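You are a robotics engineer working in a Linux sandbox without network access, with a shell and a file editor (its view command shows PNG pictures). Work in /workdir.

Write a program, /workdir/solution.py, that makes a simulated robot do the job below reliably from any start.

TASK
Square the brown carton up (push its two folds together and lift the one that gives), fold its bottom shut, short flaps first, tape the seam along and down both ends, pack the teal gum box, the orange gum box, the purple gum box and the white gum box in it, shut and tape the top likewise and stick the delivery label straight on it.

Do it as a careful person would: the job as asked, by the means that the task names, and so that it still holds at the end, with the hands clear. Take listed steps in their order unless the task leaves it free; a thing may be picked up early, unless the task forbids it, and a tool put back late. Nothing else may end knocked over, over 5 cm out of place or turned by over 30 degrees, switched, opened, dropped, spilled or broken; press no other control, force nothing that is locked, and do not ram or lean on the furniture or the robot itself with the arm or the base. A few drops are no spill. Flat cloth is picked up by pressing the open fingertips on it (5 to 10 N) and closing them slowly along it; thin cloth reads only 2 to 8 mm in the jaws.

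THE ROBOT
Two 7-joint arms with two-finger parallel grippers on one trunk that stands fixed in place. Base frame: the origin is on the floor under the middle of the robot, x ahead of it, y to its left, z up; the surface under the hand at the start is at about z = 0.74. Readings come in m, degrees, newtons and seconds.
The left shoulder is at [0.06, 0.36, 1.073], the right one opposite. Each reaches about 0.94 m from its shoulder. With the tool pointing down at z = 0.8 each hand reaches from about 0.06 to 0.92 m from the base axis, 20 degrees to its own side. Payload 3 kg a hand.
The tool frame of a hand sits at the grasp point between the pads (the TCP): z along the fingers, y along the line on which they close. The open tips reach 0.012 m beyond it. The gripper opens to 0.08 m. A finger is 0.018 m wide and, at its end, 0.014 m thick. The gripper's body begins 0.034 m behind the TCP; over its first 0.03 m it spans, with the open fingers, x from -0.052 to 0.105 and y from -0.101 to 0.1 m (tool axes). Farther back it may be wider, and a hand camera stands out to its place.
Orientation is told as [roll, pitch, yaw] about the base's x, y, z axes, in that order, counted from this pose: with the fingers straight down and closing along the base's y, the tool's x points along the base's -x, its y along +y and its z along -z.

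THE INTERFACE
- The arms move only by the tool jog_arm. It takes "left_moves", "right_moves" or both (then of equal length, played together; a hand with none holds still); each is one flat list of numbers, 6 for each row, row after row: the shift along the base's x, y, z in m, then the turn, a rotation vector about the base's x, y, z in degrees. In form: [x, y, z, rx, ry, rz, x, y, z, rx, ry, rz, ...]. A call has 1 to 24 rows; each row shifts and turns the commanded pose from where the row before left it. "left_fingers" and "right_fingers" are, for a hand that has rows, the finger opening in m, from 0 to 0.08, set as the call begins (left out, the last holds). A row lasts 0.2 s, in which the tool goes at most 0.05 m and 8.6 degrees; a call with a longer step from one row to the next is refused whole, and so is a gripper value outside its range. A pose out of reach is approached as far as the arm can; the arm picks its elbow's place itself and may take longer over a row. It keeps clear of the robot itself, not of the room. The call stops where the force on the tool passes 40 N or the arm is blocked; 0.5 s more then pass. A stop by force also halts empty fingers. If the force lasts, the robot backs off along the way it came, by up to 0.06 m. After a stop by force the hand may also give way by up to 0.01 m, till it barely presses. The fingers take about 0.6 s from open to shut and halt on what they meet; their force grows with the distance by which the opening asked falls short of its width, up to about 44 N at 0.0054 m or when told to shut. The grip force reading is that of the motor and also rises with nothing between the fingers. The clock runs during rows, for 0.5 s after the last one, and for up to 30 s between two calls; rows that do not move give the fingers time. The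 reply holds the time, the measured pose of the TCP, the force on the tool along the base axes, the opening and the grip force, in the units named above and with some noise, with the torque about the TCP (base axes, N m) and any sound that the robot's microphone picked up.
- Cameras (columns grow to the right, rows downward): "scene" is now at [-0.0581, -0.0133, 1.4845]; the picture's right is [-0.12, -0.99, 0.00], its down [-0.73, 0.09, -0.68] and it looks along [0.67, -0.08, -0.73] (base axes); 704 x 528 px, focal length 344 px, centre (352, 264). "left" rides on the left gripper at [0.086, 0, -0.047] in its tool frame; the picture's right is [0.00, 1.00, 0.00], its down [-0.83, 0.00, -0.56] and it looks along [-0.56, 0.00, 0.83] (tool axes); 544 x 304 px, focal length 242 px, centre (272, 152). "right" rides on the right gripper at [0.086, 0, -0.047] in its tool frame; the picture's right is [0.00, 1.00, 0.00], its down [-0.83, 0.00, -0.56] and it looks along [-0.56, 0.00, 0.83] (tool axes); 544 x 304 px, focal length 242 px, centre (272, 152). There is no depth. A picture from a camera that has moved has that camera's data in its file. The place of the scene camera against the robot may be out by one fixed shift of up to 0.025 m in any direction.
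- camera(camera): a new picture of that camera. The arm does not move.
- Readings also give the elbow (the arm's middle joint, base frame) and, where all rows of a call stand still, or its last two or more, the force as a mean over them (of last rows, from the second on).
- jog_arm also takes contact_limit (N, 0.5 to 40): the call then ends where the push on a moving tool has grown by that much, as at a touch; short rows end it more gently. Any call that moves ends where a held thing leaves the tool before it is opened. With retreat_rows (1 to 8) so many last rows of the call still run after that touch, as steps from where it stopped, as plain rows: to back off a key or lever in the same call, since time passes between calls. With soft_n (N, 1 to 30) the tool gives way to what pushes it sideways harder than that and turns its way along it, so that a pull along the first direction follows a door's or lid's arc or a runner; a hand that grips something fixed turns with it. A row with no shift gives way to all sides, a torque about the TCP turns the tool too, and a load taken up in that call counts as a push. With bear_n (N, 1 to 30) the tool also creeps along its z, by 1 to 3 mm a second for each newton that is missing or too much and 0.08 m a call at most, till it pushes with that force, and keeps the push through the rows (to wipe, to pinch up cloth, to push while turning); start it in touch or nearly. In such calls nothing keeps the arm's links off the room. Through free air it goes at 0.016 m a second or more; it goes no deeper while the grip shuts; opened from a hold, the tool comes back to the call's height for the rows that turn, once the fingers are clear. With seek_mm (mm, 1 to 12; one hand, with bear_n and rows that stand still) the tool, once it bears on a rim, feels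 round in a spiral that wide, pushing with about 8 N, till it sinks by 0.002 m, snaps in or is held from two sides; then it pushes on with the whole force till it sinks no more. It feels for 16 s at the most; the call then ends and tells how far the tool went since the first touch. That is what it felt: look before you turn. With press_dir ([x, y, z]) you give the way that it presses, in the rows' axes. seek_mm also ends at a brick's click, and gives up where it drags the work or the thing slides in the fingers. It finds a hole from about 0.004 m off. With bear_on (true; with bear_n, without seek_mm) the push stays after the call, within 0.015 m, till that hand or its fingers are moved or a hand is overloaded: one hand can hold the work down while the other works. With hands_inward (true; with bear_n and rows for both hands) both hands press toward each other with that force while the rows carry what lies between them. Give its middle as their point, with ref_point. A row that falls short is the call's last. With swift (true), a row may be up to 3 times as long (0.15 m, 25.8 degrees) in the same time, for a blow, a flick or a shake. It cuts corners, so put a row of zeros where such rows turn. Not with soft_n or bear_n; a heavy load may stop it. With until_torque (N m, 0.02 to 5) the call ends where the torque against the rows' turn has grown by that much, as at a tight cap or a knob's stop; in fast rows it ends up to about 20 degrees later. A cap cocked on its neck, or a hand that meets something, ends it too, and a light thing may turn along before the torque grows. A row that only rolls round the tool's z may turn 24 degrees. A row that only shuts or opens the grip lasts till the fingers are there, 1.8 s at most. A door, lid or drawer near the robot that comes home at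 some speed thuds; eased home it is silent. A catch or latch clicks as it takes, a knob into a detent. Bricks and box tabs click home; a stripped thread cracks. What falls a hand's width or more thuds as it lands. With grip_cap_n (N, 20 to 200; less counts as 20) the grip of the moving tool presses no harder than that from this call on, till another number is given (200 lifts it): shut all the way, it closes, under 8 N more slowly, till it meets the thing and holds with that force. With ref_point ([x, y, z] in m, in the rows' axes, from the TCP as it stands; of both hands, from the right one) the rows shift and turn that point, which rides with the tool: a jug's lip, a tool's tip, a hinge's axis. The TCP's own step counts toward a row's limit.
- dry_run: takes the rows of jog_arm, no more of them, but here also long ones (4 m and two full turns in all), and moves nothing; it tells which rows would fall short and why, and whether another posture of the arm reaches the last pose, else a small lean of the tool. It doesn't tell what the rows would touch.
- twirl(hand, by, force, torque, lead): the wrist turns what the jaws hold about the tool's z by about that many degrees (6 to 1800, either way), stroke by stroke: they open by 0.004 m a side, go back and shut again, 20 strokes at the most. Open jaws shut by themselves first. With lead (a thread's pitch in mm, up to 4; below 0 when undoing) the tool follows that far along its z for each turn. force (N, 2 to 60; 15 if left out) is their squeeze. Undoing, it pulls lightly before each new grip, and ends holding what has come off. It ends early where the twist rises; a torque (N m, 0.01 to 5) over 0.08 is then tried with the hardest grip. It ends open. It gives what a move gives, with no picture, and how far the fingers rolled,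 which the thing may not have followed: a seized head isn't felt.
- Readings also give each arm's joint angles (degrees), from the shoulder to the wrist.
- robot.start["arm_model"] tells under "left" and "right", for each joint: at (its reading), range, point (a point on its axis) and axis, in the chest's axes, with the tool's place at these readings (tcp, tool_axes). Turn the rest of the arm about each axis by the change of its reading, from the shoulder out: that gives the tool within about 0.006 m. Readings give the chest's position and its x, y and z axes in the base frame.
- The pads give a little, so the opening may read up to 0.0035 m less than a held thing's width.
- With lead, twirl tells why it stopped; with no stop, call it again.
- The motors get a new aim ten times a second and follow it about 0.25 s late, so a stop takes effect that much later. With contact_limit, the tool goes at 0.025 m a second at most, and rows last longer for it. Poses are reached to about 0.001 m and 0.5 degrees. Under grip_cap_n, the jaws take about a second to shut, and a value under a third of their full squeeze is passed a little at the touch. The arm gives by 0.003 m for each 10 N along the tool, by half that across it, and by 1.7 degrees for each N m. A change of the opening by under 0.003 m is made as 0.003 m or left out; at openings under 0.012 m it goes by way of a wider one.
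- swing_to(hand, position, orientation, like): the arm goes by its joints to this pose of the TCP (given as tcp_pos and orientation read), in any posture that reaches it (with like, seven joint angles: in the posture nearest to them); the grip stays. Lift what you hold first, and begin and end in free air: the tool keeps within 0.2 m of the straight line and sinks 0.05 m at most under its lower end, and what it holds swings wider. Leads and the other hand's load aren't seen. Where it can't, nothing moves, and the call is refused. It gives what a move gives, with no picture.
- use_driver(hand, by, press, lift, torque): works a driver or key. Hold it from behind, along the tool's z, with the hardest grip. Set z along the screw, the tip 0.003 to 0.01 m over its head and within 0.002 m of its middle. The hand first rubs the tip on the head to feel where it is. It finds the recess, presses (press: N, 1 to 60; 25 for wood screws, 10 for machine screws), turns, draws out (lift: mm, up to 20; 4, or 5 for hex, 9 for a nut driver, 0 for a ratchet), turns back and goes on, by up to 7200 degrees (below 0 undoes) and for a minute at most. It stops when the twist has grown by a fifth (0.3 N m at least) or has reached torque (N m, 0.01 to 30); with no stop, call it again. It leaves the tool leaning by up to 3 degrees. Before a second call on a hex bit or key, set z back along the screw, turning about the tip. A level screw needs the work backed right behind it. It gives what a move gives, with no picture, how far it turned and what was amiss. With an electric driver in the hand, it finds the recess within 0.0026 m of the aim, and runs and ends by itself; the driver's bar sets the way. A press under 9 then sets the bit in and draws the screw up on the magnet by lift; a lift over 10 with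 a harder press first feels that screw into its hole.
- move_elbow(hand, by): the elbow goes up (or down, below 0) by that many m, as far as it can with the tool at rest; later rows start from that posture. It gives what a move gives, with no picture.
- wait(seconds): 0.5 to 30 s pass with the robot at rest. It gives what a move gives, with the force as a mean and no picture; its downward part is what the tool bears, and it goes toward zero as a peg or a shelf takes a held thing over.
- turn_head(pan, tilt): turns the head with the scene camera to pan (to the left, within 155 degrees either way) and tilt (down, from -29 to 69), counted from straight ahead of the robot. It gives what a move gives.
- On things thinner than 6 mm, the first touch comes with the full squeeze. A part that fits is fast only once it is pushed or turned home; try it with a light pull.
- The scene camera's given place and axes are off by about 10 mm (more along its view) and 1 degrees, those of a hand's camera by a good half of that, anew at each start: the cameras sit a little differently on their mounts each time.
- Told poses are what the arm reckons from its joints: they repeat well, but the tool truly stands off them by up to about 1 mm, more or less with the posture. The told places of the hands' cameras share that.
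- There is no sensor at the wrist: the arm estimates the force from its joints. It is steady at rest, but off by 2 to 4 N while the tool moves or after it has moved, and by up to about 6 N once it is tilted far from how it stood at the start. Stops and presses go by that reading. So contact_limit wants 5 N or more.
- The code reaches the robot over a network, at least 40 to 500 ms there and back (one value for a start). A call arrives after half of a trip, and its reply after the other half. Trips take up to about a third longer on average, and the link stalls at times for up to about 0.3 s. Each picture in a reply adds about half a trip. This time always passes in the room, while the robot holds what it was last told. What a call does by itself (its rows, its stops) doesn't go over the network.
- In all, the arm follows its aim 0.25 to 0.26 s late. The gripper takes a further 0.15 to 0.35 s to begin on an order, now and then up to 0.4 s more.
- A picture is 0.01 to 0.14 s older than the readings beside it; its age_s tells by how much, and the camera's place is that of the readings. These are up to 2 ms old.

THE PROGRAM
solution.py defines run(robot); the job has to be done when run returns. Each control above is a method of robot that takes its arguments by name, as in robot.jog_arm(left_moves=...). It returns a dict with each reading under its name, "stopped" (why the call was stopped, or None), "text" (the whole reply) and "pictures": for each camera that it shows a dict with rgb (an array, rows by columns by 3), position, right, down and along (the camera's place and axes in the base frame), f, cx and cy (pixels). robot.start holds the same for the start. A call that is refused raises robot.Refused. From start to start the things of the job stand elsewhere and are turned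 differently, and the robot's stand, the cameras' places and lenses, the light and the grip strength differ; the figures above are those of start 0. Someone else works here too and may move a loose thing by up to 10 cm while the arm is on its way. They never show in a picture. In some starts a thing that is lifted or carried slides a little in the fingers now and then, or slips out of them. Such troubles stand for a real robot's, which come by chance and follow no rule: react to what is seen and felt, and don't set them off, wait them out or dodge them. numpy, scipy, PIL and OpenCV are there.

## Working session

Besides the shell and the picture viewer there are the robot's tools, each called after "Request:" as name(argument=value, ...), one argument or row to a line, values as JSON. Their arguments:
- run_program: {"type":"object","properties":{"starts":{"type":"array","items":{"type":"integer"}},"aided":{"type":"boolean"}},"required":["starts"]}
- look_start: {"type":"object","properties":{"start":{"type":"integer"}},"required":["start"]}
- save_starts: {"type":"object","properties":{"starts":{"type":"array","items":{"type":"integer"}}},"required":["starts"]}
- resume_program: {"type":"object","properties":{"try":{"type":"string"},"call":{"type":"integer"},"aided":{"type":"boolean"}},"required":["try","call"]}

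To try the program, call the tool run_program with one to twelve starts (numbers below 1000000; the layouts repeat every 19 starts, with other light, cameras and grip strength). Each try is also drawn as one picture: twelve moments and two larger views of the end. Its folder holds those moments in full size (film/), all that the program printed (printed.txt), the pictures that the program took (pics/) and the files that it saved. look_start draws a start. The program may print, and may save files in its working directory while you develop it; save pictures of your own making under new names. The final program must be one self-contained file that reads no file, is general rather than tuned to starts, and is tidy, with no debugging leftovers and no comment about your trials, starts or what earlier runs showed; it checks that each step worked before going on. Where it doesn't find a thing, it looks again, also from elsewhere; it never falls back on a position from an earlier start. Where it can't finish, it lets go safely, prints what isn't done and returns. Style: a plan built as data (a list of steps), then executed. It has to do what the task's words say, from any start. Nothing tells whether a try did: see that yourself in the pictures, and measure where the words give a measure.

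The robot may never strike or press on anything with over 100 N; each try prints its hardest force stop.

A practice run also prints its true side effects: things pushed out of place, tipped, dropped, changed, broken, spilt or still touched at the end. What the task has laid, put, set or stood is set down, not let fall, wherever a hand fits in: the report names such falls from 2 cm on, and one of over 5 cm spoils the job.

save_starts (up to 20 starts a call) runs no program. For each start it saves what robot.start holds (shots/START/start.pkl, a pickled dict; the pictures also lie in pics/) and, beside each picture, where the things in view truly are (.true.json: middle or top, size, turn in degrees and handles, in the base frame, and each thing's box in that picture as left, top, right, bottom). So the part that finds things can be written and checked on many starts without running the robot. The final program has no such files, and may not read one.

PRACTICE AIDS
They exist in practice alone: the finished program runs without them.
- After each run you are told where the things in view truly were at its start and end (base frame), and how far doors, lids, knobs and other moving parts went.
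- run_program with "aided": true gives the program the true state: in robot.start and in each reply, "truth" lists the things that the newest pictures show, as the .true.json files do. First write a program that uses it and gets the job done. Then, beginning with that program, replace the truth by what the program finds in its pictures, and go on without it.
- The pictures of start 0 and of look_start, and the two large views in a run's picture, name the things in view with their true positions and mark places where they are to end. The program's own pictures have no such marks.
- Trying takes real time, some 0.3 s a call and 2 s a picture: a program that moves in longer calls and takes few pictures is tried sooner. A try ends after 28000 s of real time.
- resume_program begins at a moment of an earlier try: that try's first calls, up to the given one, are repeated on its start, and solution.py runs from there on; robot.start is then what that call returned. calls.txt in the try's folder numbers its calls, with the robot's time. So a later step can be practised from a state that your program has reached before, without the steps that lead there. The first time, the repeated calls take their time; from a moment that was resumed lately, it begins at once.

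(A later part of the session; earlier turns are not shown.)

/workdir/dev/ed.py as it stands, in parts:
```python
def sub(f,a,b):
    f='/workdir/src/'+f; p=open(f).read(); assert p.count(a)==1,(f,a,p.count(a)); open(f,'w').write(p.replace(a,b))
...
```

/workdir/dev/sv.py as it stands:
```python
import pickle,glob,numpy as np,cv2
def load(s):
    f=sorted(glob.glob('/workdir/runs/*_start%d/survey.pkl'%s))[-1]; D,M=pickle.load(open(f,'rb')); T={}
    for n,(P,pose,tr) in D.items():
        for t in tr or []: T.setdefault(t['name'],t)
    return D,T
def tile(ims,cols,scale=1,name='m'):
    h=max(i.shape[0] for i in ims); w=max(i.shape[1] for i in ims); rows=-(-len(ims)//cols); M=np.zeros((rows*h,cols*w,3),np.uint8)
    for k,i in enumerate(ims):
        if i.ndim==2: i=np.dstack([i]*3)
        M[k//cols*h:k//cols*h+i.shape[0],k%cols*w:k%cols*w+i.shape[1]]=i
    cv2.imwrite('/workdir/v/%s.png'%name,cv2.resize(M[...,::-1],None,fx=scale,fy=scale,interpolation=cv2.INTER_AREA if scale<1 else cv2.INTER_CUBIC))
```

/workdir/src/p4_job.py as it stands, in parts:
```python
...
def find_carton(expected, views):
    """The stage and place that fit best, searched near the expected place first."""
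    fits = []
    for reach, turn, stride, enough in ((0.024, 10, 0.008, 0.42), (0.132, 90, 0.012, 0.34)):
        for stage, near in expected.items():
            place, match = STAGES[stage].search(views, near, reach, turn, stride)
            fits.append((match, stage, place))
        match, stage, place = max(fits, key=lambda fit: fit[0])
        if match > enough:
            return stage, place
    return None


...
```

```bash
cd /workdir; cat src/p5_steps.py
```

```text
# ---------------------------------------------------------------- moving the carton

def carton_is(job, stage, *earlier, place=None):
    """Whether the carton is at this stage rather than at an earlier one, and near a place if one is given."""
    return job.sight(stage, *earlier) == stage and (place is None or close_to(job.carton, place, 0.02, 6))


def drag(job, spot, twist, goal):
    """Press the open fingers on a spot of the carton and slide it to `goal`."""
    rig, start = job.rig, job.carton
    change = vec(*(goal - start)[:2], wrap(goal[2] - start[2]))
    twist += 180 * (abs(wrap(start[2] + change[2] / 2 + twist - 58)) > 90)

    places = [start + change * (f, f, max(0, 2 * f - 1)) for f in np.arange(13) / 12]
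    rig.fly({'left': ASIDE['left']})
    rig.slide('right', [at(placed(spot, place), down(place[2] + twist)) for place in places], 12, 0.08)
    job.carton = goal


def centre_flat(job):
    drag(job, vec(0.0625, 0, 0.009), 90, OPENING_PLACE)


def square_up(job):
    """Squeeze the two folds together, lift the right one and lead it past the upright, as the creases spring back."""
    rig = job.rig
    middle, along, _ = bearings(job.carton)

    def left(x, z, tilt=15):
        return at(middle + along * x + Z * z, lean(-along, tilt), x=-0.009)

    def right(x, z):
        return at(middle + along * x + Z * z, lean(along, 15), x=-0.009)

    def arc(angle, bite, squeeze=0.002):
        return right(0.095 - squeeze + (0.125 - bite) * cos(angle), 0.0045 + (0.125 - bite) * sin(angle))

    rig.fly({'left': left(-0.11, 0.15), 'right': right(0.235, 0.15)}, 0.05)
    rig.move({'left': left(-0.11, 0.04), 'right': right(0.235, 0.04)})
    rig.move({'left': left(-0.11, 0.0048), 'right': right(0.235, 0.0087)}, 0.005)
    rig.move({'left': left(-0.089, 0.0048), 'right': right(0.215, 0.0087)}, 0.004)
    rig.move({'right': [arc(angle, 0.003, 0.003) for angle in (8, 14, 20)]}, 0.005)
    rig.move({'right': [arc(angle, 0.003, 0.003) for angle in (30, 40)]}, 0.008)
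    rig.move({'left': [left(-0.09, 0.0062, 21), left(-0.09, 0.0078, 27), left(-0.09, 0.009, 32)],
              'right': [arc(angle, 0.002, 0.003) for angle in (50, 60, 70)]}, 0.008)
    rig.move({'right': [arc(76, 0.004), arc(82, 0.007)]}, 0.008)
    rig.move({'left': [left(-0.11, 0.012, 32), left(-0.22, 0.1, 32)]}, 0.02)
    rig.move({'right': [arc(angle, np.interp(angle, (90, 130), (0.006, 0.002)))
                        for angle in (90, 100, 110, 120, 128, 134)]}, 0.008, rest=2)
    rig.dwell(6)
    rig.move({'right': [arc(angle, 0.002) for angle in range(130, 85, -10)]}, 0.008, rest=2)
    rig.move({'right': arc(90, -0.05)}, 0.01)
    rig.move({'left': left(-0.22, 0.25, 32), 'right': arc(90, -0.12)})


def roll_over(rig, axis, half, start, goal, first, lift, yaw, tilt=64):
    """Hug two opposite walls at the point `start`, roll a quarter turn about axis and set that point at `goal`."""
    def hands(gap, done, height=0.0):
        turn = rot(Z, yaw * done) @ rot(axis, 90 * done - first)
        return each(lambda side: turned(at(start + axis * side * (half + gap), lean(-axis * side, -tilt), x=0.009),
                                        start, turn, start + (goal - start) * done + Z * height))

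    squeeze = -0.004
    rig.fly(hands(0.04, 0, 0.12), 0.04)
    rig.move(hands(0.025, 0), 0.02)
    rig.move(hands(squeeze, 0), 0.005, rest=2)
    swing = [hands(squeeze, f, 0.015 + lift * sin(180 * f)) for f in np.arange(13) / 12]
    rig.move({hand: [poses[hand] for poses in swing] for hand in HANDS}, 0.02, 8)
    rig.move(hands(squeeze, 1), 0.005, rest=2)
    rig.move(hands(0.026, 1), 0.01)
    rig.move(hands(0.046, 1, 0.1))
    back = rot(rot(Z, yaw) @ axis, first - 90)
    rig.move({hand: (point + Z * 0.04, back @ axes) for hand, (point, axes) in rig.aim.items()})


def stand_up(job):
    """Roll the squared carton onto its top flaps, so that its bottom is up."""
    middle, along, _ = bearings(job.carton)
    yaw = wrap(OPENING_PLACE[2] - job.carton[2])
    job.carton = OPENING_PLACE
    roll_over(job.rig, -along, 0.099, middle + Z * 0.0665, on_table(*OPENING_PLACE[:2]) + Z * 0.1115, 35, 0.03, yaw, 60)


def turn_lengthwise(job):
    """Carry the carton by a long flap to the work place, with its seam pointing away from the robot."""
    rig = job.rig
    start = vec(*job.carton[:2], wrap(job.carton[2] - 45, 180) + 45)

    def pose(place, height=0.0):
        return placed(vec(0, HALF_WIDTH, ON_LEGS + 0.045 + height), place), frame(-Z, heading(place[2]))

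    rig.fly({'left': pose(start, 0.08), 'right': ASIDE['right']}, 0.04)
    rig.move({'left': pose(start)}, 0.01)
    rig.grip('left', 0.0)
    job.carton = job.work
    rig.move({'left': pose(start, 0.02)}, 0.01)
    rig.move({'left': flight('left', pose(start, 0.02), pose(job.work, 0.02))})
    rig.move({'left': pose(job.work)}, 0.006, rest=2)
    rig.grip('left', 0.04)
    rig.rise(['left'], 0.08)


def tip_over(job, grip, goal, first, lift):
    """Roll the carton a quarter turn away from the robot; grip and goal are (ahead, up) from its middle."""
    start = vec(*job.carton[:2], wrap(job.carton[2], 180))
    job.carton = job.work
    roll_over(job.rig, heading(start[2] + 90), 0.0665, placed(vec(grip[0], 0, grip[1]), start),
              placed(vec(goal[0], 0, goal[1]), job.work), first, lift, job.work[2] - start[2])


# ---------------------------------------------------------------- flaps

def flap_point(place, out, reach, crease, angle, radius, off):
    """A point `radius` from the crease of a flap that is folded in by `angle`, and `off` outside it."""
    return (on_table(*place[:2]) + out * reach + Z * crease + radius * (Z * cos(angle) - out * sin(angle))
            + off * (out * cos(angle) + Z * sin(angle)))


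def fold_short(job, height, ends, cameras, sway, angle):
    """Push both short flaps in with the inner fingers and hold them there, so that they stay down."""
    rig = job.rig

    def pose(side, angle, gap=0.0):
        out, camera = ends * side, cameras[side]
        tilt = np.interp(angle, (135, 153), (12, 0))
        axes = rot(np.cross(camera, Z), sway) @ frame(-Z * cos(tilt) - out * sin(tilt), camera)
        radius = np.interp(angle, (15, 75, 90, 153), (0.045, 0.038, 0.024, 0.03))
        point = flap_point(job.carton, out, HALF_LENGTH + gap, height - BOARD, angle, radius, 0.002)
        return at(point, axes, y=-np.sign(axes[:, 1] @ out) * (0.054 if angle < 78 else 0.04))

    angles = [*range(0, angle - 4, 15), angle]
    rig.fly(each(lambda side: raised(pose(side, 0, 0.025), 0.06)), 0.08)
    rig.move(each(lambda side: pose(side, 0, 0.025)), 0.015)
    rig.move(each(lambda side: [pose(side, a) for a in angles]), 0.008, rest=2)
    rig.dwell(7)
    rig.move(each(lambda side: [pose(side, a) for a in angles[-2:4:-1]]), 0.006)
    rig.move(each(lambda side: raised(pose(side, 60), 0.03)), 0.01)
    rig.rise(HANDS, 0.07)


def fold_bottom_short(job):
    left_end = heading(wrap(job.carton[2] - 90, 180) + 90)
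    near_side = np.cross(Z, left_end)
    fold_short(job, ON_LEGS, left_end, {1: near_side, -1: near_side}, 14, 153)


def fold_top_short(job):
    _, along, across = bearings(job.carton)
    fold_short(job, UPRIGHT, along, {1: across, -1: -across}, 0, 106)


def long_flap_pose(place, height, side, angle, gap=0.0):
    """A hand that bears from outside on the long flap on its side, which is folded in by `angle`."""
    out = heading(place[2] + 90) * side
    tilt = np.interp(angle, (-75, 0), (65, 40))
    radius = np.interp(angle, (15, 45, 60, 75), (0.045, 0.042, 0.03, 0.028))
    point = flap_point(place, out, HALF_WIDTH + gap, height, angle, radius, 0.002)
    return at(point, lean(out, tilt), x=-0.009 if angle < 90 - tilt else 0.009)


def release_long(rig, pose):
    rig.dwell(7)
    rig.move(each(lambda side: [pose(side, 75), pose(side, 60), pose(side, 40, 0.01)]), 0.008)
    rig.rise(HANDS, 0.1)


def fold_bottom_long(job):
    rig, pose = job.rig, partial(long_flap_pose, job.carton, ON_LEGS)
    rig.fly(each(lambda side: raised(pose(side, 0, 0.04), 0.09)), 0.05)
    rig.move(each(lambda side: pose(side, 0, 0.02)), 0.015)
    rig.move(each(lambda side: [pose(side, angle) for angle in (*range(0, 80, 15), 92)]), 0.008, rest=2)
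    release_long(rig, pose)


def fold_top_long(job):
    """The left hand holds the short flaps down until the right long flap lies on them, then folds its own."""
    rig, pose = job.rig, partial(long_flap_pose, job.carton, UPRIGHT)
    middle, _, across = bearings(job.carton)
    hold = at(middle + across * 0.04 + Z * UPRIGHT, lean(across, 5))
    angles = (*range(-75, 80, 15), 96)
    rig.fly({'right': raised(pose(-1, -75, 0.05), 0.12)}, 0.06)
    rig.fly({'left': raised(hold, 0.1)}, 0.08)
    rig.move({'left': raised(hold, 0.045), 'right': pose(-1, -75, 0.05)}, 0.02)
    rig.move({'right': pose(-1, -75)}, 0.015)
    rig.move({'left': raised(hold, -0.006)}, 0.008, rest=2)
    rig.move({'right': [pose(-1, angle) for angle in angles]}, 0.008, rest=2)
    rig.move({'left': raised(hold, 0.1)})
    rig.fly({'left': raised(pose(1, -75, 0.05), 0.12)}, 0.06)
    rig.move({'left': [pose(1, -75, 0.05), pose(1, -75)]}, 0.02)
    rig.move({'left': [pose(1, angle) for angle in angles]}, 0.008, rest=2)
    release_long(rig, pose)


def spread_flaps(job):
    """Bend the long flaps outwards, to make room for the hand."""
    rig = job.rig

    def pose(side, angle, gap=0.0):
        out = heading(job.carton[2] + 90) * side
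        return at(flap_point(job.carton, out, HALF_WIDTH, UPRIGHT, -angle, 0.045, -0.002 - gap), lean(out, 22), x=0.009)

    rig.fly(each(lambda side: raised(pose(side, 0, 0.016), 0.07)), 0.05)
    rig.move(each(lambda side: pose(side, 0, 0.016)), 0.015)
    rig.move(each(lambda side: [pose(side, angle) for angle in (*range(0, 95, 15), 100)]), 0.008, rest=2)
    rig.dwell(5)
    rig.move(each(lambda side: [pose(side, angle) for angle in (80, 60, 40)]), 0.01)
    rig.rise(HANDS, 0.1)


# ---------------------------------------------------------------- tape

HANDLE = 0.023


def gun_grasp(place):
    return placed(GUN_GRIP, place), down(place[2])


def take_gun(job):
    rig = job.rig
    rig.go_home()
    for _ in range(4):
        before = job.gun
        rig.fly({'right': raised(gun_grasp(before), 0.27)}, 0.06)
        rig.move({'right': raised(gun_grasp(before), 0.16)}, rest=1)
        moves = rig.moves
        job.gun = job.seek('tape gun', find_gun, [rig.look('right')])
        if rig.moves == moves and close_to(job.gun, before, 0.01, 6):
            descend_and_grip(rig, 'right', gun_grasp(job.gun), HANDLE)
            if job.gun_home is None:
                job.gun_home = job.gun
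            rig.rise(['right'], 0.27, 0.03)
            return
    raise Trouble('the tape gun does not stay where it was seen')


def return_gun(job):
    rig, pose = job.rig, gun_grasp(job.gun_home)
    rig.fly({'right': raised(pose, 0.27)})
    set_down(rig, 'right', pose, HANDLE, 0.06)
    job.gun = job.gun_home
    rig.rise(['right'], 0.25)


def lay_tape(job, height):
    """Run the gun up the far end, along the seam and down the near end, and tip it there to cut."""
    rig = job.rig
    middle, along, across = bearings(job.carton)
    top = middle + Z * (height + BOARD / 2)

    def gun(s, z, tilt):
        """The roller `s` from the middle towards the robot and `z` over the top, the handle leaning the same way."""
        return at(top - along * s + Z * z, frame(across, rot(across, -tilt) @ Z),
                  *((GUN_ROLLER - GUN_GRIP) * (-1, 1, -1)))

    def run_gun(points, step=0.006):
        rig.move({'right': [gun(*point) for point in points]}, step, 5, rest=2)

    def twist():
        return rig.torque('right') @ across

    near_hold = at(top - along * 0.07, lean(-along, 10), x=-0.009)
    far_hold = at(top + along * 0.045 + across * 0.048, lean(across, 30), x=-0.009)
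    rig.fly({'left': raised(near_hold, 0.12)}, 0.058)
    rig.move({'left': raised(near_hold, 0.06)})
    rig.move({'left': raised(near_hold, -0.005)}, 0.006, rest=2)

    rig.fly({'right': shifted(gun(-0.04, 0.12, -4), -across * 0.26)})
    rig.fly({'right': gun(-0.135, 0.1, -4)})
    rig.move({'right': gun(-0.128, -0.048, -4)}, 0.015)
    wall = rig.feel('right', lambda s: gun(s, -0.048, -4), -0.12, -0.09, lambda: -twist(), 0.8, 140)
    run_gun([(wall, -0.003, -4), (wall - 0.002, 0.018, -4), (wall + 0.016, 0.018, -4)])
    z = -rig.press('right', gun(wall + 0.016, 0, -4), -0.018, 0.01, 10, 0.003)
    run_gun([(wall + 0.049, z, -4)])
    rig.move({'left': [raised(near_hold, 0.08), shifted(near_hold, Z * 0.08 + across * 0.17)]})
    run_gun([(wall + 0.134, z, 8)], 0.01)

    rig.fly({'left': raised(far_hold, 0.05)}, 0.06)
    rig.press('left', far_hold, -0.008, 0.02, 18, 0.008)
    run_gun([(wall + 0.199, z, 5)], 0.008)
    run_gun([(wall + 0.21, z, 5), (wall + 0.222, z - 0.006, 8)], 0.004)
    run_gun([(wall + 0.222, z - 0.012, tilt) for tilt in range(12, 48, 5)])
    end = -rig.feel('right', lambda s: gun(-s, z - 0.02, 47), -wall - 0.22, -wall - 0.189, twist, 0.62, 85)
    run_gun([(end, z - 0.06, 47)])
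    run_gun([(end, z - 0.06, 40)])
    run_gun([(end + 0.0034, z - 0.06, 32)])
    run_gun([(end + 0.025, z - 0.06, 34)])
    rig.move({'left': raised(far_hold, 0.08), 'right': gun(end + 0.03, 0.06, 30)})
    rig.fly({'left': HOME['left'], 'right': shifted(gun(0.02, 0.1, 10), -across * 0.26)})


def tape_seam(job, height):
    take_gun(job)
    job.sight(job.stage)
    lay_tape(job, height)
    return_gun(job)


def is_taped(job, height, stage, earlier):
    """Whether the flaps lie flat, with tape along the seam and down both ends."""
    if not carton_is(job, stage, earlier):
        return False
    middle, along, across = bearings(job.carton)
    top, yaw = middle + Z * height, job.carton[2]
    job.rig.fly({'left': camera_pose(middle + along * 0.22 + across * 0.08 + Z * 0.37, top + along * 0.1, yaw - 90),
                 'right': camera_pose(top - along * 0.24 - across * 0.14 + Z * 0.18, top - along * 0.1, yaw + 45)})
    far, near = (job.rig.look(hand) for hand in HANDS)
    strip, down_the_end = (-0.01, 0.01), (height - 0.03, height - 0.012)
    parts = [(job.views + [far], patch((x, x + 0.04), strip, height)) for x in (-0.085, -0.02, 0.045)]
    parts += [([view], patch(x, strip, down_the_end)) for view, x in ((far, 0.1), (near, -0.1))]
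    return min(coverage(views, 'tape', placed(points, job.carton)) for views, points in parts) > 0.5


# ---------------------------------------------------------------- label

ELBOW_OUT = [-31, 22, 66, 126, -104, 48, 28]     # keeps the left wrist bent while the fingers point ahead


def flat_hand(along, dip):
    """Tool axes with the fingers pointing along and `dip` downwards, one above the other."""
    return frame(along * cos(dip) - Z * sin(dip), np.cross(Z, along))


def label_station(job):
    return vec(0.52, min(-0.1, job.label[1] - 0.2), job.work[2])


def make_way(job):
    drag(job, Z * (UPRIGHT + BOARD / 2), 0, label_station(job))


def peel_label(job):
    rig = job.rig
    middle, along, _ = bearings(job.label)
    rig.fly({'right': ASIDE['right'],
             'left': camera_pose(middle - along * 0.2 + Z * 0.27, middle + Z * LABEL_HEIGHT, job.label[2])})
    job.label = job.seek('label', find_label, [rig.look('left')])
    middle, along, _ = bearings(job.label)
    hinge = middle + along * (LABEL_TAB - 0.04) + Z * LABEL_HEIGHT
    axes = flat_hand(along, 35)
    around = at(hinge - along * 0.012 + Z * 0.008, axes, y=0.01 * np.sign(axes[2, 1]))
    pinch = at(hinge, axes, z=0.026)
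    rig.fly({'left': HOME['left']})
    rig.swing('left', (vec(0.62, 0.08, 1.02), flat_hand(heading(10), 35)), ELBOW_OUT)
    rig.fly({'left': shifted(around, Z * 0.14 - along * 0.06)}, 0.02)
    rig.move({'left': shifted(around, -along * 0.04)}, 0.015)
    rig.move({'left': around}, 0.008, rest=2)
    rig.move({'left': pinch}, 0.003, jaws=0.0, rest=5)
    rig.move({'left': [shifted(pinch, Z * back / 2 - along * back) for back in (0.01, 0.03, 0.09)]}, 0.005)
    rig.rise(['left'], 0.12)


def stick_label(job):
    """Lay the label beside the seam, far end first, let go of its tab and press it on."""
    rig = job.rig
    peel_label(job)
    middle, along, across = bearings(job.carton)
    centre = middle + across * 0.033 + Z * (UPRIGHT + BOARD / 2)

    def pose(slope, height=0.0, back=0.0):
        hinge = centre + along * 0.04 + LABEL_PANEL * (Z * sin(slope) - along * cos(slope))
        return at(hinge + Z * height, flat_hand(along, 58 - 0.44 * slope), z=0.027 + back)

    rig.fly({'left': pose(45, 0.08)})
    rig.move({'left': pose(45, 0.01)}, 0.02)
    rig.move({'left': [pose(slope) for slope in (45, 35, 25, 15, 7)] + [pose(0, 0.0005)]}, 0.005, rest=2)
    rig.move({'left': pose(0, 0.001)}, jaws=0.013, rest=4)
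    rig.move({'left': pose(0, 0.001, 0.02)}, 0.005)
    rig.move({'left': pose(0, 0.05, 0.05)}, 0.01)
    press_label(job, centre)


def press_label(job, centre):
    rig, along = job.rig, heading(job.carton[2])
    spots = [at(centre + along * s, down(job.carton[2])) for s in (0.01, 0.03, -0.01, -0.03)]
    rig.fly({'left': raised(spots[0], 0.06)}, 0.018)
    for spot in spots:
        rig.move({'left': raised(spot, 0.02)}, 0.015)
        rig.press('left', spot, -0.008, 0.015, 10)
        rig.move({'left': raised(spot, 0.02)}, 0.006)
    rig.rise(['left'], 0.15)


def is_labelled(job):
    job.sight('sealed')
    for spot in blobs(job.views, 'white', UPRIGHT, 0.05):
        if (abs(unplaced(spot, job.carton)[:2]) < (HALF_LENGTH, HALF_WIDTH)).all():
            place, match = label(UPRIGHT + BOARD / 2).search(job.views, vec(*spot[:2], 0), 0.025, 90, 0.005)
            return match > 0.5 and abs(wrap(place[2] - job.carton[2], 90)) < 8
    return False
```

```bash
cd /workdir/dev; cat build.py dbg.py ed.py vv.py L; cat o2.py | head -80
```

```text
"""build.py final | dev [first last [run_dir]] [extra.py]"""
import sys,glob,zlib,base64
src=''.join(open(f).read() for f in sorted(glob.glob('/workdir/src/p*.py')))
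a=[x for x in sys.argv[1:] if not x.endswith('.py')]
if a[0]!='final':
    first,last=(int(a[1]),int(a[2])) if len(a)>1 else (0,99); res=None
    if len(a)>3:
        import pickle; raw=open('/workdir/runs/%s/state_%d.pkl'%(a[3],first),'rb').read(); res=base64.b64encode(zlib.compress(raw)).decode(); print('resume at call',pickle.loads(raw)['calls'])
    src+='\nFIRST, LAST, RESUME = %d, %d, %r\n'%(first,last,res)+open('/workdir/dev/dbg.py').read()
    for x in sys.argv[1:]:
        if x.endswith('.py'): src+=open('/workdir/dev/'+x).read()
open('/workdir/solution.py','w').write(src); compile(src,'solution.py','exec'); print(len(src.split('\n')),'lines')


# ================= development add-on (never in the final program)
import pickle, time, traceback, zlib, base64
np.set_printoptions(precision=1, suppress=True, linewidth=200)
class DBG: calls = 0; truth = {}; tag = ''; t = 0; job = None; fmax = 0; last = []
def log(*a):
    with open('log.txt', 'a') as f: print('%d|%.0f' % (DBG.calls, DBG.t), *a, file=f)
class Spy:
    def __init__(s, r): s.r = r; s.start = r.start; s.Refused = r.Refused
    def __getattr__(s, n):
        def f(**k):
            DBG.calls += 1
            try: r = getattr(s.r, n)(**k)
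            except s.Refused as e: log('REFUSED', n, str(e)[:200]); raise
            DBG.t = r.get('time', DBG.t)
            if n == 'camera':
                DBG.last = r.get('truth') or []
                for t in DBG.last: DBG.truth[t['name']] = t
            else:
                for l in r['text'].split('\n'):
                    if 'out of reach' in l or 'sound' in l: log('  !', l[:160])
                if r.get('stopped'): log('  stop:', r['stopped'][:90])
                with open('trace.txt', 'a') as g:
                    print(DBG.calls, '%.0f' % DBG.t, n[:3], *['| %s %s F%s T%s w%.1f g%.0f j6=%d' % (h[0], np.int32(np.round(np.array(r[h + '_tcp_pos']) * 1e3)).tolist(), np.int32(np.round(r[h + '_contact_force'])).tolist(), np.round(r[h + '_wrist_torque'], 1).tolist(), r[h + '_opening'] * 1e3, r[h + '_grasp_force'], r[h + '_joint angles'][5]) for h in HANDS], file=g)
                for h in HANDS:
                    if np.linalg.norm(r[h + '_contact_force']) > 30: log('  force', h, np.round(r[h + '_contact_force']))
            return r
        return f
_look = Rig.look
def look(s, hand):
    v = _look(s, hand)
    pic = dict(png=cv2.imencode('.png', v.rgb)[1], f=v.f, cx=v.middle[0] + .5, cy=v.middle[1] + .5, position=v.told[0], right=v.told[1][:, 0], down=v.told[1][:, 1], along=v.told[1][:, 2])
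    with open('views.pkl', 'ab') as f: pickle.dump(dict(call=DBG.calls, tag=DBG.tag, pic=pic, hand=hand, tool=s.pose(hand), opening=s.opening(hand), mount=s.mounts[hand], truth=DBG.last, carton=DBG.job.carton), f)
    return v
Rig.look = look
def tline():
    s = []
    for n, t in DBG.truth.items():
        if n == 'brown carton': s.append('C%s y%s t%s' % (t.get('centre'), t.get('yaw'), t.get('tilt')))
        elif 'carton' in n and 'now' in t and (abs(t['now']) > 2): s.append('%s=%.0f' % (''.join(w[0] for w in n.split()[2:]), t['now']))
    return ' '.join(sorted(s))
_search = Shape.search
FITS = []
def search(s, views, near, reach, turn, stride=0.008):
    r = _search(s, views, near, reach, turn, stride); FITS.append((next((k for k, v in STAGES.items() if v is s), None), reach, r)); return r
Shape.search = search
_sight = Job.sight
def sight(s, *st):
    FITS.clear()
    try: return _sight(s, *st)
    finally:
        log('   sight', *['%s%s %.2f %s' % (n, '*' * (re > .05), m, np.round(p * (1e3, 1e3, 1), 1).tolist() if n == s.stage else '') for n, re, (p, m) in FITS[:6] if n], '|', tline())
Job.sight = sight
_seek = Job.seek
def seek(s, what, find, views=()):
    m = s.rig.moves; r = _seek(s, what, find, views)
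    if what != 'carton' or s.ground is None:
        p = r[0] if isinstance(r, tuple) else r; t = next((t for n, t in DBG.truth.items() if n == what or n in ('red ' + what, 'delivery ' + what, 'brown ' + what)), None); e = ''
        if t and 'centre' in t:
            c = placed(vec(.036, .0096, 0), (*t['centre'][:2], t['yaw'])) if 'gun' in what else t['centre']
            e = 'err %s tilt %s' % (vec((p[0] - c[0]) * 1e3, (p[1] - c[1]) * 1e3, wrap(p[2] - t['yaw'], 90)), t.get('tilt'))
        log('   seek', what, np.round(p * (1e3, 1e3, 1)).astype(int).tolist(), e, 'SCAN' * (m != s.rig.moves), r[1] if isinstance(r, tuple) and r[1] != BOX_RESTS[0] else '')
    return r
Job.seek = seek
_init = Job.__init__
KEYS = ('stage', 'carton', 'boxes', 'packed', 'gun', 'gun_home', 'label', 'ground', 'work')
def init(s, robot):
    _init(s, robot); DBG.job = s
    if RESUME:
        st = pickle.loads(zlib.decompress(base64.b64decode(RESUME))); s.rig.mounts = st.pop('mounts'); DBG.calls = st.pop('calls'); s.__dict__.update(st)
Job.__init__ = init
_carry = carry_out
def carry_out(job, step, troubles):
    k = PLAN0.index(step); DBG.tag = k
    st = {n: v for n, v in job.__dict__.items() if n not in ('rig', 'views', 'viewed_at')}; st.update(mounts=job.rig.mounts, calls=DBG.calls)
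    pickle.dump(st, open('state_%d.pkl' % k, 'wb')); log('== %d %s' % (k, step.name))
    def act(job):
        try: step.act(job)
        except troubles as e: log('TROUBLE', e); raise
    return _carry(job, step._replace(act=act), troubles)
PLAN0 = list(PLAN); PLAN[:] = PLAN[FIRST:LAST]
_run = run
def run(robot):
    t0 = time.process_time()
    try: _run(Spy(robot))
    except Exception: log(traceback.format_exc()); raise
    log('END cpu %.0f' % (time.process_time() - t0))
    for n, t in DBG.truth.items():
        if 'gum' in n or 'label' in n or 'tape' in n: log('   ', n, {k: v for k, v in t.items() if k not in ('name', 'box', 'size')})
def sub(f,a,b):
    f='/workdir/src/'+f; p=open(f).read(); assert p.count(a)==1,(f,a,p.count(a)); open(f,'w').write(p.replace(a,b))
def fn(f,name,new):
    """replace the top-level def/class or method `name` by new text"""
    import re
    f='/workdir/src/'+f; p=open(f).read()
    m=re.search(r'^( *)(def|class) %s\b'%name,p,re.M); ind=m.group(1)
    e=re.search(r'\n\n+(?= {0,%d}[^ \n])|\n+\Z'%len(ind),p[m.end():]); end=m.end()+e.start()
    open(f,'w').write(p[:m.start()]+new.strip('\n')+p[end:] if new.strip() else p[:m.start()]+p[m.end()+e.end():])
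import glob,pickle,time,sys
for f in sorted(glob.glob('/workdir/src/p*.py')): exec(open(f).read())
from sv import tile
np.set_printoptions(precision=2,suppress=True,linewidth=170)
def records(run):
    out=[]
    with open('/workdir/runs/%s/views.pkl'%run,'rb') as f:
        while True:
            try: out.append(pickle.load(f))
            except EOFError: return out
def mk(r):
    p=dict(r['pic']); p['rgb']=cv2.imdecode(p['png'],1); v=View(p,r['hand'],r['tool'],r['opening'],r['mount']); v.rec=r; v.T={t['name']:t for t in r['truth']}; return v
def get(run,*calls):
    R={r['call']:r for r in records(run)}; return [mk(R[c]) for c in calls]
def draw(v,sh,place,scale=1):
    im=cv2.resize(v.rgb,None,fx=scale,fy=scale,interpolation=cv2.INTER_CUBIC); m=sh.seen_from(v,place)
    P=placed(sh.points[m],place); a=v.agreement(P[None],sh.tangents[m]@rot(Z,place[2]).T,'plain')[0]
    for p,q in zip(v.pixels(P),a): cv2.circle(im,tuple(np.int32(np.round((p+.5)*scale-.5)).tolist()),1,(0,255,0) if q>.3 else (0,0,255) if q>0 else (255,0,0),-1)
    return im
#!/bin/bash
cd /workdir/runs; d=$(ls -d * | sort -n | tail -1); echo $d $(date +%T); cat $d/log.txt | sed -E 's/ (bbf|btf|fbf|ftf|lbf|ltf|rbf|rtf)=-?0\.[0-9]//g; s/ i\[[^N]*None//; s/ (lw|rw|bw)=(8[6-9]|9[0-3])\.[0-9]//g; s/ (lbf|rbf)=9[01]\.[0-9]//g; s/ tilt 90//; s/, /,/g'
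import sys,glob,pickle,time
for f in sorted(glob.glob('/workdir/src/p*.py')): exec(open(f).read())
import fake; from fake import Fake; from lay import things; from sv import load
CAL=pickle.load(open('cal.pkl','rb'))
Fake.dry=None
_sw=Fake.swing_to
def feel(s,hand,pose,start,limit,sense,goal,stiffness,stride=0.004):
    s.move({hand:pose(start)}); x=start+0.016 if limit<0 else (start+limit)/2; s.move({hand:pose(x)}); return x
Rig.feel=feel; Rig.holds=lambda s,h,width=None: True; Rig.look=lambda s,h: None
Job.sight=lambda s,*st: (s.rig.go_home(),st[0])[1]
def seek_box(s,c,views=()):
    if s.pending is not None: s.boxes[c]=(s.pending,BOX_RESTS[0]); s.pending=None
Job.seek_box=seek_box
Job.seek=lambda s,what,find,views=(): s.gun if 'gun' in what else s.label
coverage=lambda *a: 1
_sd=set_down
def set_down(rig,hand,pose,width,opening):
    _sd(rig,hand,pose,width,opening)
    if width!=HANDLE and pose[0][1]>0.2 and pose[0][0]<.48: J.pending=vec(*pose[0][:2],90*(width<0.06))
_bg=descend_and_grip
def descend_and_grip(rig,hand,pose,width):
    _bg(rig,hand,pose,width)
    if width!=HANDLE and pose[0][1]<0.28:
        t,y=tilt_and_yaw(hand,pose[1]); c=min(J.boxes,key=lambda c:np.hypot(*(J.boxes[c][0][:2]-pose[0][:2])))
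        print('   ',c,hand,np.round(pose[0][:2],2),'tilt %.0f yaw %.0f w %.0f room %.0f'%(np.degrees(np.linalg.norm(t)),y,width*1e3,1e3*clearance(J,pose,gape(width),[b for n,b in J.boxes.items() if n!=c])))
_do=draw_out
def draw_out(job,c):
    print('   DRAW',c); job.pending=job.boxes[c][0]-(.07,0,0); _do(job,c)
def setup(s):
    global J
    T=things(s)
    if s<10: D,T2=load(s); T={**T2,**T}
    F=Fake(); J=Job(F); J.pending=None
    pl=lambda n,o=0: vec(*T[n]['centre'][:2],wrap(T[n]['yaw']+o))
    J.carton=pl('brown carton') if s!=9 else vec(.66,-.1,151); J.label=pl('delivery label',90)
    g=pl('red tape gun') if 'red tape gun' in T else vec(.66,-.46,0); J.gun=vec(*placed(vec(.036,.0096,0),g)[:2],g[2])
    J.boxes={c:(pl(c+' gum box',90),BOX_RESTS[0]) for c in COLOURS if c+' gum box' in T}
    J.work[0]=np.clip(J.label[0]-0.235,0.515,0.53)
    if s<10: J.ground=standing_ground([View(D[h+str(k)][0],h,D[h+str(k)][1],.08,CAL[s][h]) for h in HANDS for k in range(4)],J.boxes.values(),J.label)
    else:
        loc=unplaced(GRID,J.label); tk=(abs(loc[...,0]-.04)<.055)&(abs(loc[...,1])<.06); tk|=(GRID[...,0]>max(.76,J.label[0]+.02))&(GRID[...,1]>J.label[1]-.5); tk=np.maximum.accumulate(tk,axis=0)
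        J.ground=CELL*(ndimage.distance_transform_edt(~tk)-ndimage.distance_transform_edt(tk))
    def obst(P):
        d=ndimage.map_coordinates(J.ground,((P-GRID[0,0])[:,:2]/CELL).T,order=1,mode='nearest'); z=P[:,2]-TABLE
        leaf=P[:,1]<J.label[1]-.06; h=np.where(leaf,np.minimum(-2.7*d,.265),.08); h=np.where(d<0,h,0)
        a=np.where(d>0,np.maximum(d,z-.08*~leaf-0*leaf),np.where(leaf&(h<.265),(z-h)/2.9,z-h))
        return np.where(P[:,1]<J.label[1]-.5,1,a)
    F.obst=obst
    return F,J
if __name__=='__main__':
    which=[int(x) for x in sys.argv[2].split(',')]
    for s in eval(sys.argv[1]):
        F,J=setup(s); print('== start',s); J.rig.go_home()
        for k in which:
            st=PLAN[k]
            if k==0:
                for _ in J.scan(): pass
            else:
                if k==3: J.carton=OPENING_PLACE
                if k>6 and k!=20: J.carton=J.work
                if k==20: J.carton=label_station(J)
                if k in (4,5,6): J.carton=OPENING_PLACE
                try: st.act(J)
                except Trouble as e: print('TROUBLE',e)
            if k in(8,18): st.done(J)
            J.rig.go_home(); F.report('%d %s'%(k,st.name[:13]))
```

```bash
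cd /workdir/dev; python3 - <<'E'
from ed import *
sub('p4_job.py',"        if match > enough:\n            return stage, place","        if match > enough - 0.07 * (stage == 'flat'):\n            return stage, place")
E
python3 build.py dev
```

```text
1492 lines
```

Request:
run_program(
  starts=[12,3],
  aided=true,
)

```text
start 12: the program ran to its end; ended at 440 s after 216 calls; force stops 0; side effects: none; picture: runs/042_start12/film.png
truly, at the start (base frame, m): brown carton middle [0.502, -0.188, 0.742], turned -103.0 degrees; teal gum box middle [0.551, 0.181, 0.758], turned -148.0 degrees; brown carton inside top [0.462, -0.178, 0.806], turned -103.0 degrees; orange gum box middle [0.712, -0.143, 0.758], turned 179.0 degrees; purple gum box middle [0.425, 0.114, 0.758], turned -144.0 degrees; white gum box middle [0.624, 0.057, 0.758], turned -74.0 degrees; delivery label middle [0.799, 0.067, 0.815], turned -87.0 degrees; brown carton front top flap middle [0.58, -0.206, 0.742], turned to 0.0 degrees (shut 90.0, open 0.0); brown carton left top flap middle [0.584, -0.174, 0.748], turned to 0.0 degrees (shut 90.0, open 0.0); brown carton back top flap middle [0.552, -0.328, 0.75], turned to 0.0 degrees (shut 90.0, open 0.0); brown carton left wall middle [0.51, -0.156, 0.748], turned to 2.0 degrees (shut 90.0, open 0.0); brown carton back wall middle [0.474, -0.309, 0.75], turned to 178.0 degrees (shut 90.0, open 0.0); brown carton left bottom flap middle [0.436, -0.139, 0.748], turned to 0.0 degrees (shut 90.0, open 0.0); brown carton front bottom flap middle [0.425, -0.17, 0.742], turned to 0.0 degrees (shut 90.0, open 0.0); brown carton back bottom flap middle [0.396, -0.291, 0.75], turned to 0.0 degrees (shut 90.0, open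 0.0); white lead middle [0.591, 0.28, 0.743]
truly, at the end (base frame, m): brown carton middle [0.528, 0.061, 0.851], turned -172.0 degrees; teal gum box middle [0.46, 0.489, 0.758], turned 180.0 degrees; brown carton inside top [0.538, -0.003, 0.894], turned -172.0 degrees; orange gum box middle [0.361, 0.256, 0.758], turned -179.0 degrees; purple gum box middle [0.461, 0.59, 0.758], turned -180.0 degrees; white gum box middle [0.46, 0.39, 0.758], turned 180.0 degrees; delivery label middle [0.799, 0.067, 0.815], turned -87.0 degrees; brown carton right bottom flap middle [0.471, -0.014, 0.896], turned to 90.0 degrees (shut 90.0, open 0.0); brown carton back bottom flap middle [0.536, -0.036, 0.9], turned to 90.2 degrees (shut 90.0, open 0.0); brown carton front bottom flap middle [0.533, 0.029, 0.9], turned to 90.2 degrees (shut 90.0, open 0.0); brown carton right wall middle [0.439, -0.017, 0.851], turned to 87.0 degrees (shut 90.0, open 0.0); brown carton back wall middle [0.541, -0.067, 0.851], turned to 93.0 degrees (shut 90.0, open 0.0); brown carton right top flap middle [0.439, -0.017, 0.775], turned to -0.0 degrees (shut 90.0, open 0.0); brown carton front top flap middle [0.528, 0.06, 0.771], turned to 0.8 degrees (shut 90.0, open 0.0); brown carton back top flap middle [0.541, -0.067, 0.771], turned to 1.0 degrees (shut 90.0, open 0.0); white lead middle [0.591, 0.28, 0.743]
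truly, parts that move: brown carton front top flap turns from 90 (shut) to 0 (open) degrees: 0 at the start, 0 to 1.3 on the way, 0.8 at the end; brown carton left top flap turns from 90 (shut) to 0 (open) degrees: 0 at the start, 0 to 0 on the way, 0 at the end; brown carton back top flap turns from 90 (shut) to 0 (open) degrees: 0 at the start, 0 to 1.4 on the way, 1 at the end; brown carton left wall turns from 90 (shut) to 0 (open) degrees: 2 at the start, 2 to 135 on the way, 87 at the end; brown carton back wall turns from 90 (shut) to 0 (open) degrees: 178 at the start, 45 to 178 on the way, 93 at the end; brown carton left bottom flap turns from 90 (shut) to 0 (open) degrees: 0 at the start, 0 to 150 on the way, 89.8 at the end; brown carton front bottom flap turns from 90 (shut) to 0 (open) degrees: 0 at the start, -1.1 to 90.4 on the way, 90.2 at the end; brown carton back bottom flap turns from 90 (shut) to 0 (open) degrees: 0 at the start, 0 to 90.4 on the way, 90.2 at the end
tape the bottom: a pose is out of reach
tape the bottom: a pose is out of reach
tape the bottom: a pose is out of reach
Not done: tape the bottom; tip it on end; tip it on its bottom; spread the long top flaps; pack the teal gum box; pack the orange gum box; pack the purple gum box; pack the white gum box; fold the short top flaps; fold the long top flaps; tape the top; make way to the label; stick the label on

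start 3: the program ran to its end; ended at 467 s after 222 calls; force stops 0; side effects: none; picture: runs/042_start3/film.png
truly, at the start (base frame, m): brown carton middle [0.653, -0.061, 0.742], turned -76.0 degrees; teal gum box middle [0.477, 0.094, 0.758], turned 33.0 degrees; brown carton inside top [0.612, -0.071, 0.806], turned -76.0 degrees; orange gum box middle [0.573, 0.171, 0.758], turned 32.0 degrees; purple gum box middle [0.684, 0.135, 0.758], turned -26.0 degrees; white gum box middle [0.645, 0.266, 0.758], turned 107.0 degrees; delivery label middle [0.763, 0.193, 0.815], turned -80.0 degrees; brown carton front bottom flap middle [0.576, -0.081, 0.742], turned to 0.0 degrees (shut 90.0, open 0.0); brown carton left bottom flap middle [0.571, -0.048, 0.748], turned to 0.0 degrees (shut 90.0, open 0.0); brown carton back bottom flap middle [0.607, -0.202, 0.75], turned to 0.0 degrees (shut 90.0, open 0.0); brown carton left wall middle [0.645, -0.029, 0.748], turned to 2.0 degrees (shut 90.0, open 0.0); brown carton back wall middle [0.684, -0.182, 0.75], turned to 178.0 degrees (shut 90.0, open 0.0); brown carton left top flap middle [0.719, -0.01, 0.748], turned to 0.0 degrees (shut 90.0, open 0.0); brown carton front top flap middle [0.731, -0.041, 0.742], turned to 0.0 degrees (shut 90.0, open 0.0); brown carton back top flap middle [0.762, -0.162, 0.75], turned to 0.0 degrees (shut 90.0, open 0.0); white lead middle [0.591, 0.38, 0.743]
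truly, at the end (base frame, m): brown carton middle [0.525, 0.061, 0.851], turned -173.0 degrees; teal gum box middle [0.46, 0.59, 0.758], turned 0.0 degrees; brown carton inside top [0.533, -0.003, 0.894], turned -173.0 degrees; orange gum box middle [0.46, 0.49, 0.758], turned 0.0 degrees; purple gum box middle [0.458, 0.309, 0.758], turned -178.0 degrees; white gum box middle [0.459, 0.39, 0.758], turned 0.0 degrees; delivery label middle [0.763, 0.193, 0.815], turned -80.0 degrees; brown carton right bottom flap middle [0.466, -0.013, 0.895], turned to 90.5 degrees (shut 90.0, open 0.0); brown carton back bottom flap middle [0.531, -0.036, 0.9], turned to 90.2 degrees (shut 90.0, open 0.0); brown carton front bottom flap middle [0.529, 0.029, 0.899], turned to 90.3 degrees (shut 90.0, open 0.0); brown carton right wall middle [0.434, -0.016, 0.851], turned to 86.9 degrees (shut 90.0, open 0.0); brown carton back wall middle [0.535, -0.067, 0.851], turned to 93.1 degrees (shut 90.0, open 0.0); brown carton left wall middle [0.626, 0.009, 0.851], turned to 86.9 degrees (shut 90.0, open 0.0); brown carton right top flap middle [0.434, -0.015, 0.775], turned to -0.0 degrees (shut 90.0, open 0.0); brown carton front top flap middle [0.525, 0.061, 0.771], turned to 0.4 degrees (shut 90.0, open 0.0); brown carton back top flap middle [0.535, -0.067, 0.771], turned to 1.1 degrees (shut 90.0, open 0.0)
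truly, parts that move: brown carton front bottom flap turns from 90 (shut) to 0 (open) degrees: 0 at the start, -1.2 to 90.4 on the way, 90.3 at the end; brown carton left bottom flap turns from 90 (shut) to 0 (open) degrees: 0 at the start, 0 to 149.7 on the way, 89.9 at the end; brown carton back bottom flap turns from 90 (shut) to 0 (open) degrees: 0 at the start, 0 to 90.4 on the way, 90.2 at the end; brown carton left wall turns from 90 (shut) to 0 (open) degrees: 2 at the start, 2 to 135 on the way, 86.9 at the end; brown carton back wall turns from 90 (shut) to 0 (open) degrees: 178 at the start, 45 to 178 on the way, 93.1 at the end; brown carton left top flap turns from 90 (shut) to 0 (open) degrees: 0 at the start, 0 to 0 on the way, 0 at the end; brown carton front top flap turns from 90 (shut) to 0 (open) degrees: 0 at the start, 0 to 0.9 on the way, 0.4 at the end; brown carton back top flap turns from 90 (shut) to 0 (open) degrees: 0 at the start, 0 to 1.3 on the way, 1.1 at the end
tape the bottom: a pose is out of reach
tape the bottom: a pose is out of reach
tape the bottom: a pose is out of reach
Not done: tape the bottom; tip it on end; tip it on its bottom; spread the long top flaps; pack the teal gum box; pack the orange gum box; pack the purple gum box; pack the white gum box; fold the short top flaps; fold the long top flaps; tape the top; make way to the label; stick the label on
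```

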